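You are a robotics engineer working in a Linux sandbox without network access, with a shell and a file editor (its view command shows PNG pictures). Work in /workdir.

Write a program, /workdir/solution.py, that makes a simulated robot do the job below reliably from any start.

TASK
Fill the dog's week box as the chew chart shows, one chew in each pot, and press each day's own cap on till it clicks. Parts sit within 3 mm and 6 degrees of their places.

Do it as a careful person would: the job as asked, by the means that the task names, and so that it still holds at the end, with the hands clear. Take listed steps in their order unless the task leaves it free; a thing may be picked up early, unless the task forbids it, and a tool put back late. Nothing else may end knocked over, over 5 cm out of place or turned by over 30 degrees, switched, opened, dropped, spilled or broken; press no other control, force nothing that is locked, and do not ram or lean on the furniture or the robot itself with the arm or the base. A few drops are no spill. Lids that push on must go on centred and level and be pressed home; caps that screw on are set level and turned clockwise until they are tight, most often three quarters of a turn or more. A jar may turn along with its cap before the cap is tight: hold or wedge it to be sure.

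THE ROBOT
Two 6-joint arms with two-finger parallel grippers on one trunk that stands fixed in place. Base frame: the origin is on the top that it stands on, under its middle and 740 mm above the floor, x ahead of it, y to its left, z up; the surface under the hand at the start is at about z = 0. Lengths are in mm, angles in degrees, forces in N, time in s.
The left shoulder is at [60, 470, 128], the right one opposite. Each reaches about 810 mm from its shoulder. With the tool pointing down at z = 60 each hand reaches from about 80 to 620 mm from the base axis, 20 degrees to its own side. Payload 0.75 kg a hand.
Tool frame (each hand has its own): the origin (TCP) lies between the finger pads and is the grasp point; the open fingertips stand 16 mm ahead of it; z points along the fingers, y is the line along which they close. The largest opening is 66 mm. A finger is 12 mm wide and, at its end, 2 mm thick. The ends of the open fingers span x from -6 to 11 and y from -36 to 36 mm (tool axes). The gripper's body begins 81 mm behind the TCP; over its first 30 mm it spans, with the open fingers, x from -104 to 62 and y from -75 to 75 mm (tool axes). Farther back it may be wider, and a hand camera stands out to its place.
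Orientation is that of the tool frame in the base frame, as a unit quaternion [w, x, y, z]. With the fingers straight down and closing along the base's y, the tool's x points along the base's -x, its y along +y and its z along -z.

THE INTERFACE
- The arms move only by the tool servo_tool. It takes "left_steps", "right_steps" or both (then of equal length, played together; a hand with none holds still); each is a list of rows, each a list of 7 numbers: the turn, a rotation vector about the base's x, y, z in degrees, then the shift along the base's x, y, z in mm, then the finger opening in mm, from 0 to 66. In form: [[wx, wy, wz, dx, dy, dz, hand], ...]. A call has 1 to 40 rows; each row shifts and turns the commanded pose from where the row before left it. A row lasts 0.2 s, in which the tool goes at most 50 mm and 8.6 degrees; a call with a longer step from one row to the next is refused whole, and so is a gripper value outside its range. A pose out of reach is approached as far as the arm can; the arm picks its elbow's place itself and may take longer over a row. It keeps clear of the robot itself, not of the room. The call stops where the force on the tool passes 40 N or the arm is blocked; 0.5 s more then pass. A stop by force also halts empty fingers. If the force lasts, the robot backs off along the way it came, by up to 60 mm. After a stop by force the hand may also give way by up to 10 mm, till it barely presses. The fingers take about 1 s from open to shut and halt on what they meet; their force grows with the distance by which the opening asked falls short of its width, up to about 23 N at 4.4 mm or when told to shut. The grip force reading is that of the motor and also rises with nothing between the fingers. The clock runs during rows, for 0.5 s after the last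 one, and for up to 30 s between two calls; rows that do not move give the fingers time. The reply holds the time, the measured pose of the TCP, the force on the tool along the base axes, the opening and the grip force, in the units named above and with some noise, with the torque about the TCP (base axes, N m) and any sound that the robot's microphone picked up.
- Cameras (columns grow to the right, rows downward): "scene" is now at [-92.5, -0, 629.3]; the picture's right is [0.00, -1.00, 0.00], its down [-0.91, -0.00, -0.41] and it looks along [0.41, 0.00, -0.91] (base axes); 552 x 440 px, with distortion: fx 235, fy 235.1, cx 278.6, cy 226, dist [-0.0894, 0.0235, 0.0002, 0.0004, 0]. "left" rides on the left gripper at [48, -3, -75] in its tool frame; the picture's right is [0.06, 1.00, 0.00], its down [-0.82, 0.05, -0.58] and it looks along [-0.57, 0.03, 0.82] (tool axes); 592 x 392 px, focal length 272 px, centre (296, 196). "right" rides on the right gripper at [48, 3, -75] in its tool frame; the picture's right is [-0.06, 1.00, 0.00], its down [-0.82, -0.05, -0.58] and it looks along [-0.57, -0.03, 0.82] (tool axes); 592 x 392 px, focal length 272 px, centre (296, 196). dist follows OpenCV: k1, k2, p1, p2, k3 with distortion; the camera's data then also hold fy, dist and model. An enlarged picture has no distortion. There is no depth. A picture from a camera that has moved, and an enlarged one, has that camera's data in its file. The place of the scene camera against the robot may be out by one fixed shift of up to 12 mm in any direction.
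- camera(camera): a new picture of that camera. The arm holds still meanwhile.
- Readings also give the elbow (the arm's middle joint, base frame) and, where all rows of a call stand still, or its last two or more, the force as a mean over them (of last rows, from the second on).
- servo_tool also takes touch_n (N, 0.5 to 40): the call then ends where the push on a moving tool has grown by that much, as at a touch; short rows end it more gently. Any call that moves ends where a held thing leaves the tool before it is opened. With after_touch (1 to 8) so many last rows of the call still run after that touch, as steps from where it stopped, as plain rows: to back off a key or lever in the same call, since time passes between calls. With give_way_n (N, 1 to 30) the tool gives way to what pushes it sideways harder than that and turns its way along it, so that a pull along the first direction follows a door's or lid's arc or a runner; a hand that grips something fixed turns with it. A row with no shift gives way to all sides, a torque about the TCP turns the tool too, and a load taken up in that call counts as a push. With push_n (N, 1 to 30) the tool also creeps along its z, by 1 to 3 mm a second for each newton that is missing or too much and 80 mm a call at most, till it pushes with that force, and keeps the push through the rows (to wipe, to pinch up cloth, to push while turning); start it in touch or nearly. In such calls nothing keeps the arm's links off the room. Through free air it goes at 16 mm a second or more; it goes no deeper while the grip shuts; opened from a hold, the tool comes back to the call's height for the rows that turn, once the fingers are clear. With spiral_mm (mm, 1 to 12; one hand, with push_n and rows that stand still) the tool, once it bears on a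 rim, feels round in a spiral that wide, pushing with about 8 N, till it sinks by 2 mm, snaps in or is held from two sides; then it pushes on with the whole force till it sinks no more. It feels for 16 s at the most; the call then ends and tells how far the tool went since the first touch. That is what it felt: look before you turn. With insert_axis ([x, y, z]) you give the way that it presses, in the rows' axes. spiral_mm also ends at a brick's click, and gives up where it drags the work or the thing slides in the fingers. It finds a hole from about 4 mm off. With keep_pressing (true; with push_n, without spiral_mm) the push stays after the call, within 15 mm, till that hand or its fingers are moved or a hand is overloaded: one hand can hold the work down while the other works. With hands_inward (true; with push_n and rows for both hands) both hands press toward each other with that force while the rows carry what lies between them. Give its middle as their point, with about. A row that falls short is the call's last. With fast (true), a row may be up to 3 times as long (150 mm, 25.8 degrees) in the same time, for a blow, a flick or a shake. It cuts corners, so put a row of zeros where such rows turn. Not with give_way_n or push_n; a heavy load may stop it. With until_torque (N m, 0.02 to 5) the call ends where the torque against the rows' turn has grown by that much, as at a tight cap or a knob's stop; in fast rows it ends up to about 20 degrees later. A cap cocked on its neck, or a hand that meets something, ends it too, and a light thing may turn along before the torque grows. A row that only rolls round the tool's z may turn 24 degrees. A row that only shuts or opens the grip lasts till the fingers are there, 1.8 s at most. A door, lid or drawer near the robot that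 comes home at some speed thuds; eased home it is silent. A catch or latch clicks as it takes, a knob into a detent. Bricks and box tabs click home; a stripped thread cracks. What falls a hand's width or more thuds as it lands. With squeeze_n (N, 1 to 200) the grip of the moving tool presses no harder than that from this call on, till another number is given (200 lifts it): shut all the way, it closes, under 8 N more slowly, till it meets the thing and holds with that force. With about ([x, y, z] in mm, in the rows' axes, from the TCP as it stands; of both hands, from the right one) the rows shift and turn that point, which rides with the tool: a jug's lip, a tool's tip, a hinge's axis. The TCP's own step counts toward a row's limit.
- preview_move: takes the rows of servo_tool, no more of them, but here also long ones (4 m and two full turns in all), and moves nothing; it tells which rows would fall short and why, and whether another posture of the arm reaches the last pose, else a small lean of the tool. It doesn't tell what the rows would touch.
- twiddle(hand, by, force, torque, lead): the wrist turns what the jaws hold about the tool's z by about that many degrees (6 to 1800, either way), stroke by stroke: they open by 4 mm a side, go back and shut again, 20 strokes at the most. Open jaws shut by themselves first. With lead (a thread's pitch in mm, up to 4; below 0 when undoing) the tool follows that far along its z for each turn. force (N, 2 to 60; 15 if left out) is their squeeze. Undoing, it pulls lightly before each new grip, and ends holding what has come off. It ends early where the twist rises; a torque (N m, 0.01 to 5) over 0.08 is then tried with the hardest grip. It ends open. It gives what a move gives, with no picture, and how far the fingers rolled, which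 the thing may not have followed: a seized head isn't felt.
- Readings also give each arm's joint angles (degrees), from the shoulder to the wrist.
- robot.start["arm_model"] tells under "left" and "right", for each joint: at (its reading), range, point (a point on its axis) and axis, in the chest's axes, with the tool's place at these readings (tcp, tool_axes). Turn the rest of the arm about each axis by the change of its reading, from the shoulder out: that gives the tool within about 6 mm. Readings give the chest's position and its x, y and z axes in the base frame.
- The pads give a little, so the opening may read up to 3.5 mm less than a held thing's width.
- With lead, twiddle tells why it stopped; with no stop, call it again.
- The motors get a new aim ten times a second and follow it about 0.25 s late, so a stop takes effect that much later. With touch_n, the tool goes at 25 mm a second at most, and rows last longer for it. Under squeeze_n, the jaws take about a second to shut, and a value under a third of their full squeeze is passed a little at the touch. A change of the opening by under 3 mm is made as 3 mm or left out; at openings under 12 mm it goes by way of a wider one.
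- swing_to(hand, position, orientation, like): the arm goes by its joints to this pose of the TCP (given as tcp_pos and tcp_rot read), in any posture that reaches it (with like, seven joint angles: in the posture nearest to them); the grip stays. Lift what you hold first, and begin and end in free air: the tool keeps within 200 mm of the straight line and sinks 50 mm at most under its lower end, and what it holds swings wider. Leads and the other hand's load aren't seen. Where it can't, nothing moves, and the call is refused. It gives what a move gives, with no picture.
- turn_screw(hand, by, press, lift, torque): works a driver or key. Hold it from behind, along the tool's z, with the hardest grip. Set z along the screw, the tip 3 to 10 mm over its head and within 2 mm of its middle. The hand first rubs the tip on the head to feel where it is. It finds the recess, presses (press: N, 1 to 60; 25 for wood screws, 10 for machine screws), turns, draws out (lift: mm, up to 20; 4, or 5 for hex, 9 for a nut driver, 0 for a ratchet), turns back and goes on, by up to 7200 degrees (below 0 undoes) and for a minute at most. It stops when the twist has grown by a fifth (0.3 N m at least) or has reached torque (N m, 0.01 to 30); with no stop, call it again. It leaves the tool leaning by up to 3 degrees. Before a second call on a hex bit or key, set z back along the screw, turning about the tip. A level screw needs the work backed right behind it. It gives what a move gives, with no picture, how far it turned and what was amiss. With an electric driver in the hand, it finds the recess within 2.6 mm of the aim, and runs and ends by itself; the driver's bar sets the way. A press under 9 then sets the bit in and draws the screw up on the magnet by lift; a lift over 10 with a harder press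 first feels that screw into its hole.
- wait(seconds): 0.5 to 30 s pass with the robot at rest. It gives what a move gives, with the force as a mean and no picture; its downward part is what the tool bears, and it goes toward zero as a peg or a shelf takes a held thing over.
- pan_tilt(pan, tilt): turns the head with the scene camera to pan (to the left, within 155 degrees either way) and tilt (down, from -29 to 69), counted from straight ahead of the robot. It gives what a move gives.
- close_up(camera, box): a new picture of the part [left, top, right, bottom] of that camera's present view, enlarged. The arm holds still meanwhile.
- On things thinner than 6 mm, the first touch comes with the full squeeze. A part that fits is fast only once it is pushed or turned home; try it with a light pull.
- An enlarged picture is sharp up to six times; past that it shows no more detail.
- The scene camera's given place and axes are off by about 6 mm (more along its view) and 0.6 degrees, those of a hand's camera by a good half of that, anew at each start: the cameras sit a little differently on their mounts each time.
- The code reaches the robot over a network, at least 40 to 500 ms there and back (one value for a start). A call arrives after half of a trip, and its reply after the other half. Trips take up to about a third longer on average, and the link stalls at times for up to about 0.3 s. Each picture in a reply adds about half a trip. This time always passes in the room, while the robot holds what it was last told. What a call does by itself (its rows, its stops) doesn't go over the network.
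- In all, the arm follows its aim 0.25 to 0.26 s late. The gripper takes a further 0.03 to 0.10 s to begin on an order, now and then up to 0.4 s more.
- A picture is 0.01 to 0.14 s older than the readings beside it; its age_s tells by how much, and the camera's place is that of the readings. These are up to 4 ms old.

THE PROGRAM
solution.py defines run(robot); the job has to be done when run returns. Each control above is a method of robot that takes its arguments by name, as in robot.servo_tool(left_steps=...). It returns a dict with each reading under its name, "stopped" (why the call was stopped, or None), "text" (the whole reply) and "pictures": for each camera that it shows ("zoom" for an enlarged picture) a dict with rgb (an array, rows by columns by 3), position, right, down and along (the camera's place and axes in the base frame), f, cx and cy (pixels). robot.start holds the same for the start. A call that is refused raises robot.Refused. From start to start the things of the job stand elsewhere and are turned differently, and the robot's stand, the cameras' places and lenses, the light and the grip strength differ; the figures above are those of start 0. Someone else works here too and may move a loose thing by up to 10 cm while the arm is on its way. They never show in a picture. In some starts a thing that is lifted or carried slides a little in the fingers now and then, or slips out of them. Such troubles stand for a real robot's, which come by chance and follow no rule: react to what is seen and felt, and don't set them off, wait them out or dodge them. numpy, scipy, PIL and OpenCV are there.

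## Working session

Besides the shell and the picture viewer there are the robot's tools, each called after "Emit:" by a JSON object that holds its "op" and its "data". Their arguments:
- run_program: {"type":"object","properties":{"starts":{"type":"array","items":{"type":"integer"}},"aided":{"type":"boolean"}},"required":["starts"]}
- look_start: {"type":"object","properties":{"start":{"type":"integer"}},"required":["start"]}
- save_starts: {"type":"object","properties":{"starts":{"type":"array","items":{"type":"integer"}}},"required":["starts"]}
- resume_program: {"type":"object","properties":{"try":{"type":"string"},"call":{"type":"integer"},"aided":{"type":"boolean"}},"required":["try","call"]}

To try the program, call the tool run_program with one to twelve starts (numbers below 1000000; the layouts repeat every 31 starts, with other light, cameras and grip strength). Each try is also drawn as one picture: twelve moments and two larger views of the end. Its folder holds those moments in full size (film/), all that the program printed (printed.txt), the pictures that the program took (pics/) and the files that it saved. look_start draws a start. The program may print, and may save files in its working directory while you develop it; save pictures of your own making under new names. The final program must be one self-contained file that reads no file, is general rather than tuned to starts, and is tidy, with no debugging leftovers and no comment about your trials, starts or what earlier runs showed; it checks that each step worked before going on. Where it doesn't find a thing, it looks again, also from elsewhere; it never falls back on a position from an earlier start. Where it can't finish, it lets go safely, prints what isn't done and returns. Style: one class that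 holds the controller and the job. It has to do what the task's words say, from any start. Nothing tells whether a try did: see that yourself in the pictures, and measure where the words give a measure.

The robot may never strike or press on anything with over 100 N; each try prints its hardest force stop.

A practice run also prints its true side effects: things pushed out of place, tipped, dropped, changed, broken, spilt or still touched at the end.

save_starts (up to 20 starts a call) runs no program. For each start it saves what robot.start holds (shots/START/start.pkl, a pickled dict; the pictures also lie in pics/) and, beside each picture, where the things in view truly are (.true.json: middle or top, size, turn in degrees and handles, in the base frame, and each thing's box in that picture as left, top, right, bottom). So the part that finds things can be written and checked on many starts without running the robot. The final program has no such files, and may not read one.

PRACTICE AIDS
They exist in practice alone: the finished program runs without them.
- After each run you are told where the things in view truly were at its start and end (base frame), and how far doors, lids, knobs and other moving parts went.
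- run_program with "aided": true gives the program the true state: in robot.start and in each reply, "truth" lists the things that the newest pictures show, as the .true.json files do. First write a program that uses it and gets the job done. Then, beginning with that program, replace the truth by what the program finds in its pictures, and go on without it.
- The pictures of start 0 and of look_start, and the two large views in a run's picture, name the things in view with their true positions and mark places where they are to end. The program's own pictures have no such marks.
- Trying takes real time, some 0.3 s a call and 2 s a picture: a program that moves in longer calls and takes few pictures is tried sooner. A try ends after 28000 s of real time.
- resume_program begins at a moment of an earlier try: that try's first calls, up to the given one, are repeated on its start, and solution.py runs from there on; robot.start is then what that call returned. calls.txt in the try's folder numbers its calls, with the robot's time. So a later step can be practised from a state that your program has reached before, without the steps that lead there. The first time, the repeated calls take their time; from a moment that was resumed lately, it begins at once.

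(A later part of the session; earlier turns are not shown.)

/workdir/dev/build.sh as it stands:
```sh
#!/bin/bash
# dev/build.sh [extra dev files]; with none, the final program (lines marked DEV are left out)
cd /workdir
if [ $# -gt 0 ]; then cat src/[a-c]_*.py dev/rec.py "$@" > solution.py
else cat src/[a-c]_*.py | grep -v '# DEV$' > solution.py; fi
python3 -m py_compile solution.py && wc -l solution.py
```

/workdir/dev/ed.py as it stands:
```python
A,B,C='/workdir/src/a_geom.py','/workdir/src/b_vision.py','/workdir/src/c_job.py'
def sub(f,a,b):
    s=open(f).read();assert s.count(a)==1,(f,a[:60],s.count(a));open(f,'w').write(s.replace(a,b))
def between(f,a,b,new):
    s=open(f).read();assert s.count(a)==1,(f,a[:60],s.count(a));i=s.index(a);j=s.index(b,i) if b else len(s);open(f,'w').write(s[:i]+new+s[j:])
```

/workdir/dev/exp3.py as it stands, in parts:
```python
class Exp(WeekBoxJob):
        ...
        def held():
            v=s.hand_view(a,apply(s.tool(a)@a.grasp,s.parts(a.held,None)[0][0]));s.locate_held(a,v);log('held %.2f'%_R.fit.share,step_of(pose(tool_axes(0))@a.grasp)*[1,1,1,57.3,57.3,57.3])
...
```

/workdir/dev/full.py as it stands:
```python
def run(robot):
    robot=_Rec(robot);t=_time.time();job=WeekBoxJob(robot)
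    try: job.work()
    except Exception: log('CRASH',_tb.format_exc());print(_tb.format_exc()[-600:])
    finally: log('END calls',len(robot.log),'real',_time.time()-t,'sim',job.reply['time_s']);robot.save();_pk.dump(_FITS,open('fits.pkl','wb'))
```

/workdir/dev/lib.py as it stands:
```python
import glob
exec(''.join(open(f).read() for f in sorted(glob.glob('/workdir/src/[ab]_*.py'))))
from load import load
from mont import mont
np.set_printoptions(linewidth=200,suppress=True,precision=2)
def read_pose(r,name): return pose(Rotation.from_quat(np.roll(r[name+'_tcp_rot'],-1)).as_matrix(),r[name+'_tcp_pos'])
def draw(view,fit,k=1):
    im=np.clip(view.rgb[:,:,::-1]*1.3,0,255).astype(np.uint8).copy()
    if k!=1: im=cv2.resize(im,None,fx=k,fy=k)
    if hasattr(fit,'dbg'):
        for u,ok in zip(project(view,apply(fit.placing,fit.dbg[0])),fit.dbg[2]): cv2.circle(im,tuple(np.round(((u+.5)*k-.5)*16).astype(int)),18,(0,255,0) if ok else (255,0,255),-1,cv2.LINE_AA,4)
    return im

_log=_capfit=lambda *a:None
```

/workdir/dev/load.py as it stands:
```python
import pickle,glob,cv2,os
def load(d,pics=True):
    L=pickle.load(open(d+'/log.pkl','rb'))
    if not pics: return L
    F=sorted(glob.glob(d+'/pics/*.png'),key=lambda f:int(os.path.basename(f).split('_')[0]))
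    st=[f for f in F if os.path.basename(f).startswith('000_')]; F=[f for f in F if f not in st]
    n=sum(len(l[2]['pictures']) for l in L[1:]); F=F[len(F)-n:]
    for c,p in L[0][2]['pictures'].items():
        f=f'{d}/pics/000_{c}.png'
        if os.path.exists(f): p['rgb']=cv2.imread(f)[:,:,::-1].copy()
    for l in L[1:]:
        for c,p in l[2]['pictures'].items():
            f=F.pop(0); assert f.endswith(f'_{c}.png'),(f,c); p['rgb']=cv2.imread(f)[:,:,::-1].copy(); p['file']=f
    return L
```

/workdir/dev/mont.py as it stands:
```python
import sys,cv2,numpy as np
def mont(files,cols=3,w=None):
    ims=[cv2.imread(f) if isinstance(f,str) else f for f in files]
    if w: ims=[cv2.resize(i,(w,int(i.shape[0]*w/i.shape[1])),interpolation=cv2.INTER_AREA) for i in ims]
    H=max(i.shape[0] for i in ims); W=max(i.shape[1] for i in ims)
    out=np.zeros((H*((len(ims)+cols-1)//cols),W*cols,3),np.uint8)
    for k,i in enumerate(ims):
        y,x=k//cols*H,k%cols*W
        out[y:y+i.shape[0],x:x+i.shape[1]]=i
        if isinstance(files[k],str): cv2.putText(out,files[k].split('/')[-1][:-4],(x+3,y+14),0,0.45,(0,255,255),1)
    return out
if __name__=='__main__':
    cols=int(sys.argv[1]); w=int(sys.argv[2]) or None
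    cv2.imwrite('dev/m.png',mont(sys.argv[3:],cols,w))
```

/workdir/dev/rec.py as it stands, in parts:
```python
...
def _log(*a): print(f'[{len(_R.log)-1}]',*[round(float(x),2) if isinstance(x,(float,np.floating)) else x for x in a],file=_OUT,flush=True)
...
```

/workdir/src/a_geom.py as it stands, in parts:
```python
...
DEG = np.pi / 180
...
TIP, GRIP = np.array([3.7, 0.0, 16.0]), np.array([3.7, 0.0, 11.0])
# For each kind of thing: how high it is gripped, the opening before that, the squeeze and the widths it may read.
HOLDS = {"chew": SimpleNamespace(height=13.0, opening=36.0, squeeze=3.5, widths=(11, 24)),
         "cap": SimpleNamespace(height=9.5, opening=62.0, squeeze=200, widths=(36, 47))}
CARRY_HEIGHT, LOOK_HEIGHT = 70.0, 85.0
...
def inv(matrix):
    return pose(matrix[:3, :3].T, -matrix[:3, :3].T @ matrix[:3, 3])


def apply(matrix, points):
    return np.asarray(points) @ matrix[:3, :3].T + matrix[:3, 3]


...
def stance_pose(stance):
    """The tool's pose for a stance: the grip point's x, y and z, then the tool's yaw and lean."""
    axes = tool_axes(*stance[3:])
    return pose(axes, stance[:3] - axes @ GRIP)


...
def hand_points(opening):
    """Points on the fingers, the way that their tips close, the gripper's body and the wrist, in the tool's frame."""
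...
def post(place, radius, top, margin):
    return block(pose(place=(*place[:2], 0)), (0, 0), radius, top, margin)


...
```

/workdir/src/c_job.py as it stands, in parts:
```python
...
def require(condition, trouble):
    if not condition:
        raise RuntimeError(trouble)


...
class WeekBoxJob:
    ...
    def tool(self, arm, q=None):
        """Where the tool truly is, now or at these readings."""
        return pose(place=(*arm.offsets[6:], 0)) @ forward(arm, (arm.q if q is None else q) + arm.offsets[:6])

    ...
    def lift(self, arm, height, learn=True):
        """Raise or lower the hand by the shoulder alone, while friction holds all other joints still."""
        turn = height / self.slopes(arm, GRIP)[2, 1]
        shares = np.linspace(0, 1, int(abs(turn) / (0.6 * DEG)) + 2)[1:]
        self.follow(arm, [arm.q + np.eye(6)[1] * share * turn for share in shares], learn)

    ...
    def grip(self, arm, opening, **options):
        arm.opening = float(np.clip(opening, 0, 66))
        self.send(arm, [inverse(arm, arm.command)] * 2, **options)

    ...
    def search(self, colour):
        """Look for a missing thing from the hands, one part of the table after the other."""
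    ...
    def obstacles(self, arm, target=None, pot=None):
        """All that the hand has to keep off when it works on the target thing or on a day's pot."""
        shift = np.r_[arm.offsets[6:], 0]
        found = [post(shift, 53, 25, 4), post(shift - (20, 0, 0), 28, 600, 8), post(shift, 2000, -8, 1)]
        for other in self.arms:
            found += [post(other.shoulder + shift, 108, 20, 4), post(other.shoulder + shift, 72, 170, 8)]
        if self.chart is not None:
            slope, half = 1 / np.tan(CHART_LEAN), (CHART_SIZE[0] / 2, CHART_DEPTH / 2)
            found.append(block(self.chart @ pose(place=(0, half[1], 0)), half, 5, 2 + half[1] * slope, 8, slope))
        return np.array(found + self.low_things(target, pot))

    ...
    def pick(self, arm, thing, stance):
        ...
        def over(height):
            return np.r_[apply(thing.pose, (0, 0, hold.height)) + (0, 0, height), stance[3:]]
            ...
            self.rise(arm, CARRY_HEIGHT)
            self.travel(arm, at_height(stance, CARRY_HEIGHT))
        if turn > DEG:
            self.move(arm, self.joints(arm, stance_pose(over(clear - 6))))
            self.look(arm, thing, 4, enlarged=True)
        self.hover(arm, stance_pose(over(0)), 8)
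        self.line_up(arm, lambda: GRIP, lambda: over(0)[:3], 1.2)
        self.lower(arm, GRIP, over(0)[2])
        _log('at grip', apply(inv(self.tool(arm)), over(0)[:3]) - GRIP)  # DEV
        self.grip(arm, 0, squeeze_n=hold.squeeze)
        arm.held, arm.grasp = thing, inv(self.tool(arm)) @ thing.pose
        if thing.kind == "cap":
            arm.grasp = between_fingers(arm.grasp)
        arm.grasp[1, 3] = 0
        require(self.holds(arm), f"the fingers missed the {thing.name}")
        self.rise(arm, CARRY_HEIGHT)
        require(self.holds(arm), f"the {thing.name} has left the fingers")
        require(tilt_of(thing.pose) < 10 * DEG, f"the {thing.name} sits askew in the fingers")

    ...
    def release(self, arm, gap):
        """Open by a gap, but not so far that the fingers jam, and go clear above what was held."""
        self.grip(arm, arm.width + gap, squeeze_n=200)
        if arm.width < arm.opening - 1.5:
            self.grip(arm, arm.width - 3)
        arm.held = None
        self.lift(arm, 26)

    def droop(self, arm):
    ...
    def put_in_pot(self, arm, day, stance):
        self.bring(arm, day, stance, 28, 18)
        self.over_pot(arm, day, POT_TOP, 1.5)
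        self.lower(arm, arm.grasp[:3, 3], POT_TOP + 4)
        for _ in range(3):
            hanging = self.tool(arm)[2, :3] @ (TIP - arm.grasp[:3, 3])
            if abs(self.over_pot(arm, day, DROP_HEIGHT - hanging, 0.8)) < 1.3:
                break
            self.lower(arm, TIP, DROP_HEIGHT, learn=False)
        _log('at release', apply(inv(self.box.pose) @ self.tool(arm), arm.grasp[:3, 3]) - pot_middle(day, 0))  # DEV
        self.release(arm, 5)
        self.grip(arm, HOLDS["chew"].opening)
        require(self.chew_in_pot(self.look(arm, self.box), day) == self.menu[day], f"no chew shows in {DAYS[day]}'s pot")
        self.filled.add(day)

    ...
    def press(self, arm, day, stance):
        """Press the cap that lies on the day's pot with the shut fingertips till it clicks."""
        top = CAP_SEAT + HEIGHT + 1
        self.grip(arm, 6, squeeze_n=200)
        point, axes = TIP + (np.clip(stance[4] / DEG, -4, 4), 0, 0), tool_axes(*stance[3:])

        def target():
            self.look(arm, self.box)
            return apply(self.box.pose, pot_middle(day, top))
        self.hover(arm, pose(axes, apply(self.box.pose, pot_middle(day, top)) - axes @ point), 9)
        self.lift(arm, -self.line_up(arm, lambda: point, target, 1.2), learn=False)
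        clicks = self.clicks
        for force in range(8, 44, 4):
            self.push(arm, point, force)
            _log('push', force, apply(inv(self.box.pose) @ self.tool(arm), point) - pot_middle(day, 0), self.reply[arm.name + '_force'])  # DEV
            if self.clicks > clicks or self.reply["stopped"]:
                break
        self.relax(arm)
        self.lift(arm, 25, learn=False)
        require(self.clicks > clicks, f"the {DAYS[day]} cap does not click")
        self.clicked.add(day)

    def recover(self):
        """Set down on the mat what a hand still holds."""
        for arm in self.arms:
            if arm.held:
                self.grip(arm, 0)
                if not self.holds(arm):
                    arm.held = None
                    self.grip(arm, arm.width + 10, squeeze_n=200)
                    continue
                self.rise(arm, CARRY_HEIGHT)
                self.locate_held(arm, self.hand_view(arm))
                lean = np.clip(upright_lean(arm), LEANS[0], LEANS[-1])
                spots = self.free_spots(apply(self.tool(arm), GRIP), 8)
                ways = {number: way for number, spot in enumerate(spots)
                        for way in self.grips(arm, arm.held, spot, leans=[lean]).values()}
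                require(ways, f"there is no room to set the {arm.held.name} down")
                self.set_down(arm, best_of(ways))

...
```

```bash
cd /workdir && python3 - <<'EOF'
import sys,pickle,re
sys.path.insert(0,'dev')
from lib import *
out,sh=pickle.load(open('runs/021_start69/prev.pkl','rb'))
C=Counter(re.sub(r'[-\d.]+','#',o[4])[:230] for o in out)
for k,v in C.most_common(8): print(v,repr(k))
bad=[o for o in out if re.search(r'row 5',o[4])]
print(len(bad))
for st,e,roll,q,t in sorted(bad,key=lambda o:o[1])[:40]: print('e %.2f r %3.0f rp %3.0f bearing %4.0f roll %4.0f lean %3.0f'%(e,np.hypot(*(st[:2]-sh[:2])),np.hypot(*st[:2]),np.arctan2(*(st[:2]-sh[:2])[::-1])/DEG,roll/DEG,st[4]/DEG),(q/DEG).round(),t[t.index('row 5'):][:90].replace('\n',' '))
EOF
```

```text
594 'every row is in reach'
85 "right hand would fall short: row # (row #: the arm would meet the robot's body; short by # mm and # degrees; no clear posture reaches the last pose from here; it does with the tool turned by [#, #, #] degrees about the base axes)"
7 "right hand would fall short: row # (row #: the arm would meet the robot's body; short by # mm and # degrees; another posture of the arm reaches the last pose)"
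7 "right hand would fall short: row #, # (row #: the arm would meet the robot's body; short by # mm and # degrees; another posture of the arm reaches the last pose)"
4 "right hand would fall short: row #, # (row #: the arm would meet the robot's body; short by # mm and # degrees; no clear posture reaches the last pose from here)"
3 "right hand would fall short: row #, # (row #: the arm would meet the robot's body; short by # mm and # degrees; no clear posture reaches the last pose from here; it does with the tool turned by [#, #, #] degrees about the base axe"
92
e 0.44 r 184 rp 300 bearing   82 roll -101 lean -30 [ 49.   4. 141.  35.  54.  42.] row 5 (row 5: the arm would meet the robot's body; short by 11.0 mm and 0.0 degrees; no cl
e 0.45 r 179 rp 439 bearing   29 roll  -92 lean  10 [ 40.  -5. 141. -13.  47. 112.] row 5 (row 5: the arm would meet the robot's body; short by 6.0 mm and 0.0 degrees; anothe
e 0.47 r 193 rp 285 bearing   88 roll  111 lean -20 [111.  -3. 142. -29.  45. -66.] row 5 (row 5: the arm would meet the robot's body; short by 6.0 mm and 0.0 degrees; no cle
e 0.47 r 173 rp 550 bearing  -10 roll  -83 lean -20 [-32.   0. 139.  22.  53.  46.] row 5 (row 5: the arm would meet the robot's body; short by 16.0 mm and 0.0 degrees; no cl
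e 0.52 r 181 rp 369 bearing   52 roll -102 lean -30 [ 18.   3. 141.  35.  54.  42.] row 5 (row 5: the arm would meet the robot's body; short by 33.0 mm and 0.0 degrees; no cl
e 0.56 r 173 rp 433 bearing   31 roll  -92 lean -10 [ 18.  -6. 142.  14.  47.  69.] row 5 (row 5: the arm would meet the robot's body; short by 31.0 mm and 0.0 degrees; no cl
e 0.64 r 169 rp 305 bearing   96 roll   88 lean -20 [119.  -1. 141. -23.  52. -48.] row 5 (row 5: the arm would meet the robot's body; short by 26.0 mm and 0.0 degrees; no cl
e 0.69 r 174 rp 358 bearing   58 roll -101 lean -10 [ 44.  -7. 143.  14.  46.  77.] row 5 (row 5: the arm would meet the robot's body; short by 37.0 mm and 0.0 degrees; no cl
e 0.73 r 172 rp 553 bearing  -11 roll   99 lean -10 [  2.  -7. 143. -14.  46. -76.] row 5 (row 5: the arm would meet the robot's body; short by 27.0 mm and 0.0 degrees; no cl
e 0.78 r 169 rp 357 bearing   59 roll  -88 lean   0 [ 58.  -8. 143.  -0.  45.  87.] row 5 (row 5: the arm would meet the robot's body; short by 29.0 mm and 0.0 degrees; no cl
e 0.79 r 172 rp 437 bearing   30 roll   80 lean  10 [  19.   -8.  143.   14.   46. -101.] row 5 (row 5: the arm would meet the robot's body; short by 34.0 mm and 0.0 degrees; no cl
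e 0.79 r 184 rp 336 bearing   64 roll   69 lean  20 [  42.   -5.  144.   29.   46. -111.] row 5 (row 5: the arm would meet the robot's body; short by 21.0 mm and 0.0 degrees; anoth
e 0.84 r 176 rp 572 bearing  -18 roll -105 lean -30 [-54.   1. 143.  36.  53.  43.] row 5 (row 5: the arm would meet the robot's body; short by 56.0 mm and 0.0 degrees; no cl
e 0.84 r 170 rp 305 bearing   94 roll   80 lean   0 [ 95.  -8. 143.   0.  45. -79.] row 5 (row 5: the arm would meet the robot's body; short by 24.0 mm and 0.0 degrees; no cl
e 0.88 r 161 rp 335 bearing   72 roll  -75 lean -30 [ 43.   7. 136.  24.  61.  29.] row 5 (row 5: the arm would meet the robot's body; short by 24.0 mm and 0.0 degrees; no cl
e 0.90 r 189 rp 573 bearing  -15 roll   76 lean  30 [ -46.    2.  141.   37.   53. -134.] row 5 (row 5: the arm would meet the robot's body; short by 10.0 mm and 0.0 degrees; no cl
e 0.98 r 168 rp 350 bearing   62 roll   99 lean -10 [ 76.  -8. 144. -14.  46. -75.] row 5 (row 5: the arm would meet the robot's body; short by 22.0 mm and 0.0 degrees; no cl
e 1.13 r 160 rp 513 bearing    2 roll  -78 lean -30 [-28.   6. 137.  25.  60.  30.] row 5 (row 5: the arm would meet the robot's body; short by 41.0 mm and 0.0 degrees; no cl
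e 1.18 r 168 rp 309 bearing  106 roll  -94 lean  20 [128.  -2. 141. -23.  53. 131.] row 5 (row 5: the arm would meet the robot's body; short by 35.0 mm and 0.0 degrees; no cl
e 1.19 r 163 rp 338 bearing   69 roll  -87 lean -10 [ 56.  -7. 143.  13.  48.  64.] row 5 (row 5: the arm would meet the robot's body; short by 34.0 mm and 0.0 degrees; no cl
e 1.21 r 166 rp 337 bearing   69 roll -100 lean -10 [ 55.  -9. 144.  14.  46.  76.] row 5 (row 5: the arm would meet the robot's body; short by 39.0 mm and 0.0 degrees; no cl
e 1.29 r 192 rp 497 bearing   12 roll  -62 lean  30 [ 44.  -2. 145. -42.  48. 126.] row 5 (row 5: the arm would meet the robot's body; short by 24.0 mm and 0.0 degrees; no cl
e 1.30 r 139 rp 550 bearing  -19 roll  -24 lean -10 [-24.  -6. 142.   4.  53.  16.] row 5 (row 5: the arm would meet the robot's body; short by 21.0 mm and 0.0 degrees; no cl
e 1.34 r 166 rp 487 bearing   13 roll  -82 lean  20 [ 36.  -6. 144. -25.  50. 123.] row 5 (row 5: the arm would meet the robot's body; short by 54.0 mm and 0.0 degrees; no cl
e 1.35 r 189 rp 376 bearing   49 roll   60 lean  20 [  28.   -7.  145.   30.   43. -103.] row 5 (row 5: the arm would meet the robot's body; short by 4.0 mm and 0.0 degrees; no cle
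e 1.48 r 176 rp 404 bearing   41 roll  -71 lean  30 [ 75.  -1. 144. -38.  52. 133.] row 5 (row 5: the arm would meet the robot's body; short by 44.0 mm and 0.0 degrees; no cl
e 1.57 r 453 rp 100 bearing   85 roll  -15 lean   0 [85. 39. 79. -0. 61. 15.] row 5 (row 5: the arm would meet the robot's body; short by 13.0 mm and 0.0 degrees; no cl
e 1.62 r 507 rp 114 bearing   84 roll    9 lean  30 [ 82.  34.  94.  14.  23. -23.] row 5 (row 5: the arm would meet the robot's body; short by 4.0 mm and 0.0 degrees; no cle
e 1.62 r 186 rp 425 bearing   34 roll  121 lean -10 [ 46.  -8. 143. -14.  42. -98.] row 5 (row 5: the arm would meet the robot's body; short by 24.0 mm and 0.0 degrees; no cl
e 1.67 r 130 rp 361 bearing   72 roll  -15 lean -10 [ 68.  -8. 143.   2.  54.  10.] row 5 (row 5: the arm would meet the robot's body; short by 14.0 mm and 0.0 degrees; no cl
e 1.69 r 167 rp 347 bearing   64 roll  -83 lean  30 [ 97.   1. 142. -33.  56. 139.] row 5 (row 5: the arm would meet the robot's body; short by 18.0 mm and 0.0 degrees; no cl
e 1.75 r 171 rp 309 bearing  110 roll -110 lean -30 [ 72.  -1. 146.  37.  52.  45.] row 5 (row 5: the arm would meet the robot's body; short by 62.0 mm and 0.0 degrees; no cl
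e 1.78 r 188 rp 443 bearing   28 roll  122 lean -10 [  40.   -7.  143.  -14.   41. -100.] row 5 (row 5: the arm would meet the robot's body; short by 17.0 mm and 0.0 degrees; no cl
e 1.87 r 165 rp 311 bearing   89 roll   82 lean  30 [  55.    0.  143.   33.   56. -139.] row 5 (row 5: the arm would meet the robot's body; short by 28.0 mm and 0.0 degrees; no cl
e 1.91 r 156 rp 343 bearing   70 roll   80 lean -30 [101.   5. 138. -26.  60. -31.] row 5 (row 5: the arm would meet the robot's body; short by 30.0 mm and 0.0 degrees; no cl
e 1.91 r 175 rp 341 bearing   64 roll  114 lean -30 [101.  -2. 146. -39.  50. -47.] row 5 (row 5: the arm would meet the robot's body; short by 39.0 mm and 0.0 degrees; no cl
e 1.97 r 132 rp 546 bearing  -20 roll  -20 lean -10 [-24.  -7. 143.   3.  54.  13.] row 5 (row 5: the arm would meet the robot's body; short by 53.0 mm and 0.0 degrees; no cl
e 2.03 r 530 rp 103 bearing   87 roll   26 lean  10 [ 86.  47.  66.   5.  58. -30.] row 5 (row 5: the arm would meet the robot's body; short by 18.0 mm and 0.0 degrees; no cl
e 2.05 r 163 rp 552 bearing  -13 roll  -91 lean  30 [ 19.   3. 140. -30.  58. 143.] row 5 (row 5: the arm would meet the robot's body; short by 43.0 mm and 0.0 degrees; no cl
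e 2.16 r 160 rp 427 bearing   34 roll   79 lean  10 [  22.  -11.  145.   14.   46. -100.] row 5 (row 5: the arm would meet the robot's body; short by 54.0 mm and 0.0 degrees; no cl
```

```bash
cd /workdir && cat > dev/guard.py <<'EOF'
import sys,pickle,re
from lib import *
out,sh=pickle.load(open('/workdir/runs/021_start69/prev.pkl','rb'))
def short(t):
    if 'every row' in t: return 0
    return float(re.search(r'short by ([\d.]+)',t)[1]) or 1
A=[(st,e,roll,q,short(t),t) for st,e,roll,q,t in out]
for name,S,centre in (('base',A[:450],sh[:2]),('pole',A[450:],np.array([-20,0.]))):
    y=np.array([a[4]>0 for a in S]);P=np.array([apply(stance_pose(a[0]),hand_points(62)) for a in S]);print(name,len(S),y.sum())
    res=[]
    for cx in ((0,-10,-20,-30) if name=='pole' else (60,)):
      R=np.hypot(P[...,0]-cx,P[...,1]-centre[1])
      for lo in (0,60,90):
        for top in (30,60,100,130,150,170,200,230,260,600):
            if top<=lo: continue
            g=np.where((P[...,2]<top)&(P[...,2]>lo),R,999).min(1)
            for r in range(20,130,2): res.append((5*(y&(g>r)).sum()+(~y&(g<=r)).sum(),(y&(g>r)).sum(),(~y&(g<=r)).sum(),cx,lo,top,r))
    for r in sorted(res)[:6]: print(r)
    if name=='base':
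        R=np.hypot(P[...,0]-60,P[...,1]-centre[1]);g=np.where(P[...,2]<170,R,999).min(1)
        for lo in range(70,112,4): m=(g>=lo)&(g<lo+4);print(lo,m.sum(),y[m].sum(),end=' | ')
        print();print([(int(g[i]),int(S[i][2]/DEG),int(S[i][0][4]/DEG),int(S[i][4])) for i in np.where(y&(g>92))[0]])
    else:
        R=np.hypot(P[...,0]+20,P[...,1]);g=R.min(1)
        for lo in range(26,70,4): m=(g>=lo)&(g<lo+4);print(lo,m.sum(),y[m].sum(),end=' | ')
        print();print([(int(g[i]),*S[i][0][:2].astype(int),int(S[i][2]/DEG),int(S[i][0][4]/DEG),int(S[i][4]),'5' if 'row 5' in S[i][5] else '') for i in np.where(y)[0]])
EOF
python3 dev/guard.py | sed 's/np.int64//g'
```

```text
base 450 74
((63), (8), (23), 60, 0, 60, 124)
((64), (5), (39), 60, 0, 60, 128)
((66), (7), (31), 60, 0, 60, 126)
((70), (10), (20), 60, 0, 60, 122)
((79), (4), (59), 60, 60, 100, 114)
((80), (4), (60), 60, 0, 100, 114)
70 7 3 | 74 19 11 | 78 22 16 | 82 16 13 | 86 21 10 | 90 21 6 | 94 31 9 | 98 24 1 | 102 29 4 | 106 23 1 | 110 22 0 | 
[(94, 79, 10, 34), (95, -62, 29, 24), (92, -71, 29, 44), (96, 68, 20, 21), (92, 80, 0, 24), (94, 99, -10, 27), (95, -100, -10, 37), (94, -104, -29, 56), (105, 110, -20, 6), (93, -87, 0, 29), (103, -92, 10, 6), (105, -100, -29, 11), (102, -101, -29, 33), (94, 88, -20, 26), (98, -92, -10, 31), (108, 76, 29, 10), (93, -93, 20, 35), (97, -83, -20, 16), (97, -3, 20, 11)]
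pole 250 32
((52), (8), (12), 0, 0, 60, 58)
((54), (9), (9), 0, 0, 60, 56)
((56), (7), (21), 0, 0, 100, 46)
((56), (7), (21), 0, 60, 100, 46)
((60), (8), (20), -10, 0, 60, 66)
((61), (5), (36), 0, 0, 100, 54)
26 7 3 | 30 12 4 | 34 12 7 | 38 14 4 | 42 20 4 | 46 17 2 | 50 18 0 | 54 14 2 | 58 12 1 | 62 14 2 | 66 10 0 | 
[(62, (63), (125), 31, 10, 136, ''), (47, (42), (-74), -98, -20, 38, '5'), (72, (52), (-54), -97, -29, 39, '5'), (45, (81), (-64), 142, 10, 9, '5'), (38, (36), (159), 5, 29, 191, ''), (56, (42), (116), 68, 29, 110, ''), (37, (63), (-73), 135, 0, 25, '5'), (44, (83), (59), 25, 10, 18, '5'), (64, (130), (99), 80, -10, 162, ''), (34, (92), (-62), -56, 20, 18, '5'), (58, (111), (55), -172, -29, 7, '5'), (39, (108), (25), -133, 20, 11, '5'), (28, (20), (-107), 78, -20, 9, '5'), (33, (51), (-81), -55, -20, 25, '5'), (35, (63), (-70), 138, 0, 28, '5'), (36, (122), (115), 107, -10, 132, ''), (40, (41), (122), 29, 29, 141, ''), (29, (89), (30), -5, 0, 26, '5'), (31, (15), (101), -118, -29, 111, ''), (32, (83), (64), 63, -10, 168, ''), (36, (47), (88), -131, 0, 95, ''), (86, (55), (142), -116, -20, 126, ''), (35, (37), (83), -12, 0, 142, ''), (33, (35), (-94), -53, -10, 19, '5'), (46, (103), (22), -148, 10, 14, '5'), (55, (108), (34), 8, 29, 4, '5'), (73, (38), (-68), -114, -29, 40, '5'), (45, (104), (-24), 154, 10, 4, '5'), (29, (64), (-80), -135, 10, 9, '5'), (34, (89), (-35), 146, 20, 22, '5'), (43, (98), (-18), -14, 0, 13, '5'), (41, (129), (56), 164, -29, 4, '5')]
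```

```bash
cd /workdir && cat dev/t_plan.py | head -40 && python3 dev/t_plan.py > dev/plan_old.txt 2>&1; python3 - <<'EOF'
import sys;sys.path.insert(0,'dev')
from ed import *
sub(C,'''found = [post(shift, 53, 25, 4), post(''','''found = [post(shift, 53, 60, 6), post(''')
sub(C,'''post(other.shoulder + shift, 108, 20, 4)''','''post(other.shoulder + shift, 116, 60, 8)''')
EOF
python3 dev/t_plan.py > dev/plan_new.txt 2>&1; diff dev/plan_old.txt dev/plan_new.txt | cut -c1-220 | head -60
```

```text
from lib import *
import pickle,time,sys
exec(open('src/c_job.py').read())
LOG=[]
def _log(*a): LOG.append(a)
def P(t,off=0): return pose(rot_z(t['yaw']*DEG),[*t['centre'][:2],0])@pose(place=(0,off,0))
LAY=pickle.load(open('dev/layouts.pkl','rb'))
for s in map(int,sys.argv[1:]) if sys.argv[1:] else range(31):
    T=LAY[s];J=WeekBoxJob(SimpleNamespace(start=pickle.load(open(f'shots/{s}/start.pkl','rb'))));t0=time.time()
    J.box=make_thing('box','wood',P(T['week box']));J.chart=P(T['chew chart'],-92);J.dish=P(T.get('chew dish') or dict(yaw=-90,centre=np.mean([t['centre'] for n,t in T.items() if isinstance(n,tuple)],0)));J.menu='flea joint skin joint joint skin joint'.split()
    J.loose=[make_thing('cap',d,P(T[d+' cap'])) for d in DAYS]+[make_thing('chew',n[0].split()[0],pose(place=(0,0,4))@P(t)) for n,t in T.items() if isinstance(n,tuple)]
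    out=[];worst=0
    def go(arm,goal,day=None):
        global worst
        p=J.route(arm,goal,day);arm.q=J.joints(arm,stance_pose(goal));worst=max(worst,max(J.effort(arm,x,arm.opening,J.obstacles(arm,arm.held)) for x in p))
    def park(arm): o=arm.side*30*DEG;go(arm,np.r_[arm.shoulder+rot_z(o)@(240,0,62),o,0])
    for a in J.arms: park(a)
    for k in range(30):
        st=J.next_step(Counter())
        if st is None: break
        day=st[1];fill=st[0]==J.fill;col=J.menu[day] if fill else DAYS[day]
        try:
            arm,pick,put,thing,direct=J.plan([t for t in J.loose if t.colour==col],day);c=LOG[-1][3]
            arm.width=arm.opening=HOLDS[thing.kind].opening;go(arm,at_height(pick,70));arm.held=thing;go(arm,at_height(put,70),day if direct else None);arm.held=None;park(arm)
            out.append(f"{arm.name[0].upper()}{pick[4]/DEG:.0f}"+('' if direct else '>')+(f'({c:.0f})' if c>6 else ''))
        except RuntimeError as e: out.append('FAIL '+str(e));direct=True;thing=None
        if direct:
            J.loose=[t for t in J.loose if t is not thing]
            if fill: J.filled.add(day)
            else: J.capped.add(day);J.clicked.add(day)
            if fill and len(J.filled)==7: out.append('|')
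        else: thing.pose=pose(place=(*put[:2],0))
    print(s,' '.join(out),'worst %.1f'%worst,'%.0fs'%(time.time()-t0),flush=True)
1,5c1,5
< 0 L0> R0 L10 L10 L0 L0 L0 L0 | R0 R0 R0 R0 R0 R10 R20 worst 1.2 6s
< 1 L0> R0 L20 L10 L0 L0 L0 L0 | R0 R0 R0 R0 L0 L20 R-10> L0 worst 0.6 6s
< 2 L0> R0 L0> R0 L20 L10 L0 L0 L0 | R-10 R0 R0 R0 R0 R10 R-20 worst 0.6 6s
< 3 L10 L10 L0 L0 L-10 L0 L0 | R0 R10 R10 R20 L10 R0> L0 R0> L0 worst 1.1 6s
< 4 L0> R0 L0> R0 L0> R0 L20 L10 L0 L0 | R0 R0 R0 R0 R0 R10 R20 worst 1.2 7s
---
> 0 L0> R0 L10 L10 L0 L0 L0 L0 | R0 R0 R0 R0 R0 R10 R20 worst 1.2 7s
> 1 L0> R0 L20 L10 L0 L0 L0 L0 | R0 R0 R0 R0 L0 L20 R-10> L0 worst 0.9 8s
> 2 L0> R0 L0> R0 L20 L10 L0 L0 L0 | R-10 R0 R0 R0 R0 R10 R-20 worst 1.3 8s
> 3 L10 L0 L0 L0 L-10 L0 L0 | R0 R10 R10 R20 L10 R0> L0 R0> L0 worst 1.1 5s
> 4 L0> R0 L0> R0 L0> R0 L20 L10 L0 L0 | R0 R0 R0 R0 R-10 R10 R20 worst 1.2 8s
7c7
< 6 L20 L10 L0 L0 L0 L0 L0 | R0 L10 L0 R10 R20 L0 R0> L0 worst 0.7 4s
---
> 6 L20 L10 L0 L0 L0 L0 L0 | R0 L10 L0 R10 R20 L0 R0> L0 worst 0.6 5s
10c10
< 9 L0> R0 L0> R0 L20 L10 L-10 L0 L0 | R-10 R0 R0 R-10 R10 R20 L10 worst 1.0 6s
---
> 9 L0> R0 L0> R0 L20 L10 L-10 L0 L0 | R0 R0 R0 R-10 R10 R20 L10 worst 1.0 6s
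12,13c12,13
< 11 L0 L0 L0 L0 L0 L0 L0 | R10> L0 R10> L0 L10 R0> L0 L0 R0> L0 R0> L0 worst 0.8 8s
< 12 L0> R0 L0> R0 L0> R0 L0> R0 L0> R0 L20 L10 | R0 R-10 R0 R0 R0 R10 R-20 worst 0.7 9s
---
> 11 L0 L0 L0 L0 L0 L0 L0 | R10> L0 R10> L0 L10 R0> L0 L0 R0> L0 R0> L0 worst 0.8 7s
> 12 L0> R0 L0> R0 L0> R0 L0> R0 L0> R0 L20 L10 | R0 R-10 R0 R0 R0 R10 R-20 worst 1.0 10s
16c16
< 15 L0> R0 L0> R0 L20 L10 L0 L0 L0 | R10 R0 R-10 R-10 L0 R10 L20 worst 0.7 6s
---
> 15 L0> R0 L0> R0 L20 L10 L0 L0 L0 | R10 R0 R-10 R-10 L0 R10 L20 worst 0.8 6s
18c18
< 17 L0> R0 L0> R0 L0> R0 L20 L10 L0 L0 | R0 R0 R0 R0 R0 R0 R10 worst 0.3 8s
---
> 17 L0> R0 L0> R0 L0> R0 L20 L10 L0 L0 | R0 R0 R0 R0 R0 R0 R10 worst 0.3 7s
20,23c20,23
< 19 L0> R0 L20 L10 L0 L0 L0 L0 | R0 R0 R10 L0 R20 R0> L0 R0> L0 worst 0.5 7s
< 20 L0 L10 L0 L10 L0 L20 L30 | R0 R0 R0 R0 R0 R0 R0 worst 0.6 5s
< 21 L0> R0 L0> R0 L0> R0 L20 L10 L0 L0 | R0 R0 R0 R0 R0 R0 R10 worst 0.7 7s
< 22 L20 L10 L0 L0 L0 L0 L0 | R0 R0 R10 R20 R-10> L0 R0> L0 R0> L0 worst 0.6 7s
---
> 19 L0> R0 L20 L10 L0 L0 L0 L0 | R0 R0 R10 L0 R20 R0> L0 R0> L0 worst 0.5 9s
> 20 L0 L10 L0 L10 L0 L20 L30 | R0 R0 R0 R0 R0 R0 R0 worst 0.6 6s
> 21 L0> R0 L0> R0 L0> R0 L20 L10 L0 L0 | R0 R0 R0 R0 R0 R0 R10 worst 0.7 9s
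> 22 L20 L10 L0 L0 L0 L0 L0 | R0 R0 R10 R20 R-10> L0 R0> L0 R0> L0 worst 0.6 8s
29,30c29,30
< 28 L0> R0 L0> R0 L20 L10 L0 L0 L0 | R0 R0 R0 R0 R10 R20 L0 worst 0.2 7s
< 29 L0> R0 L0> R0 L20 L10 L0 L0 L0 | R0 R0 R0 R0 L10 R20 R0> L0 worst 1.3 10s
---
> 28 L0> R0 L0> R0 L20 L10 L0 L0 L0 | R0 R0 R0 R0 R10 R20 L0 worst 0.2 9s
> 29 L0> R0 L0> R0 L0> R0 L10 L0 L0 L0 | R0 R0 R0 R0 L10 R20 R0> L0 worst 0.8 9s
```

```bash
cd /workdir && python3 - <<'EOF'
import sys;sys.path.insert(0,'dev')
from ed import *
sub(C,'''        self.grip(arm, arm.width + gap, squeeze_n=200)
        if arm.width < arm.opening - 1.5:
            self.grip(arm, arm.width - 3)
        arm.held = None
        self.lift(arm, 26)
''','''        self.grip(arm, arm.width + gap)
        if arm.width < arm.opening - 1.5:
            self.grip(arm, arm.width - 3)
        hold, arm.held = HOLDS[arm.held.kind], None
        self.lift(arm, 26)
        self.grip(arm, hold.opening, squeeze_n=FULL_SQUEEZE)
''')
sub(C,'''        self.release(arm, 5)
        self.grip(arm, HOLDS["chew"].opening)
''','''        self.release(arm, 5)
''')
sub(C,'self.grip(arm, 6, squeeze_n=200)','self.grip(arm, 6, squeeze_n=FULL_SQUEEZE)')
sub(C,'self.grip(arm, arm.width + 10, squeeze_n=200)','self.grip(arm, arm.width + 10, squeeze_n=FULL_SQUEEZE)')
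sub(A,'squeeze=200,','squeeze=FULL_SQUEEZE,')
sub(A,'''# For each kind of thing: how high''','''FULL_SQUEEZE = 200
# For each kind of thing: how high''')
sub(C,'''        _log('at grip', apply(inv(self.tool(arm)), over(0)[:3]) - GRIP)  # DEV
''','''        _log('at grip', apply(inv(self.tool(arm)), over(0)[:3]) - GRIP)  # DEV
        require(apply(self.tool(arm), GRIP)[2] < over(4.5)[2], f"the fingers do not get down beside the {thing.name}")
''')
EOF
dev/build.sh dev/full.py
```

```text
1630 solution.py
```

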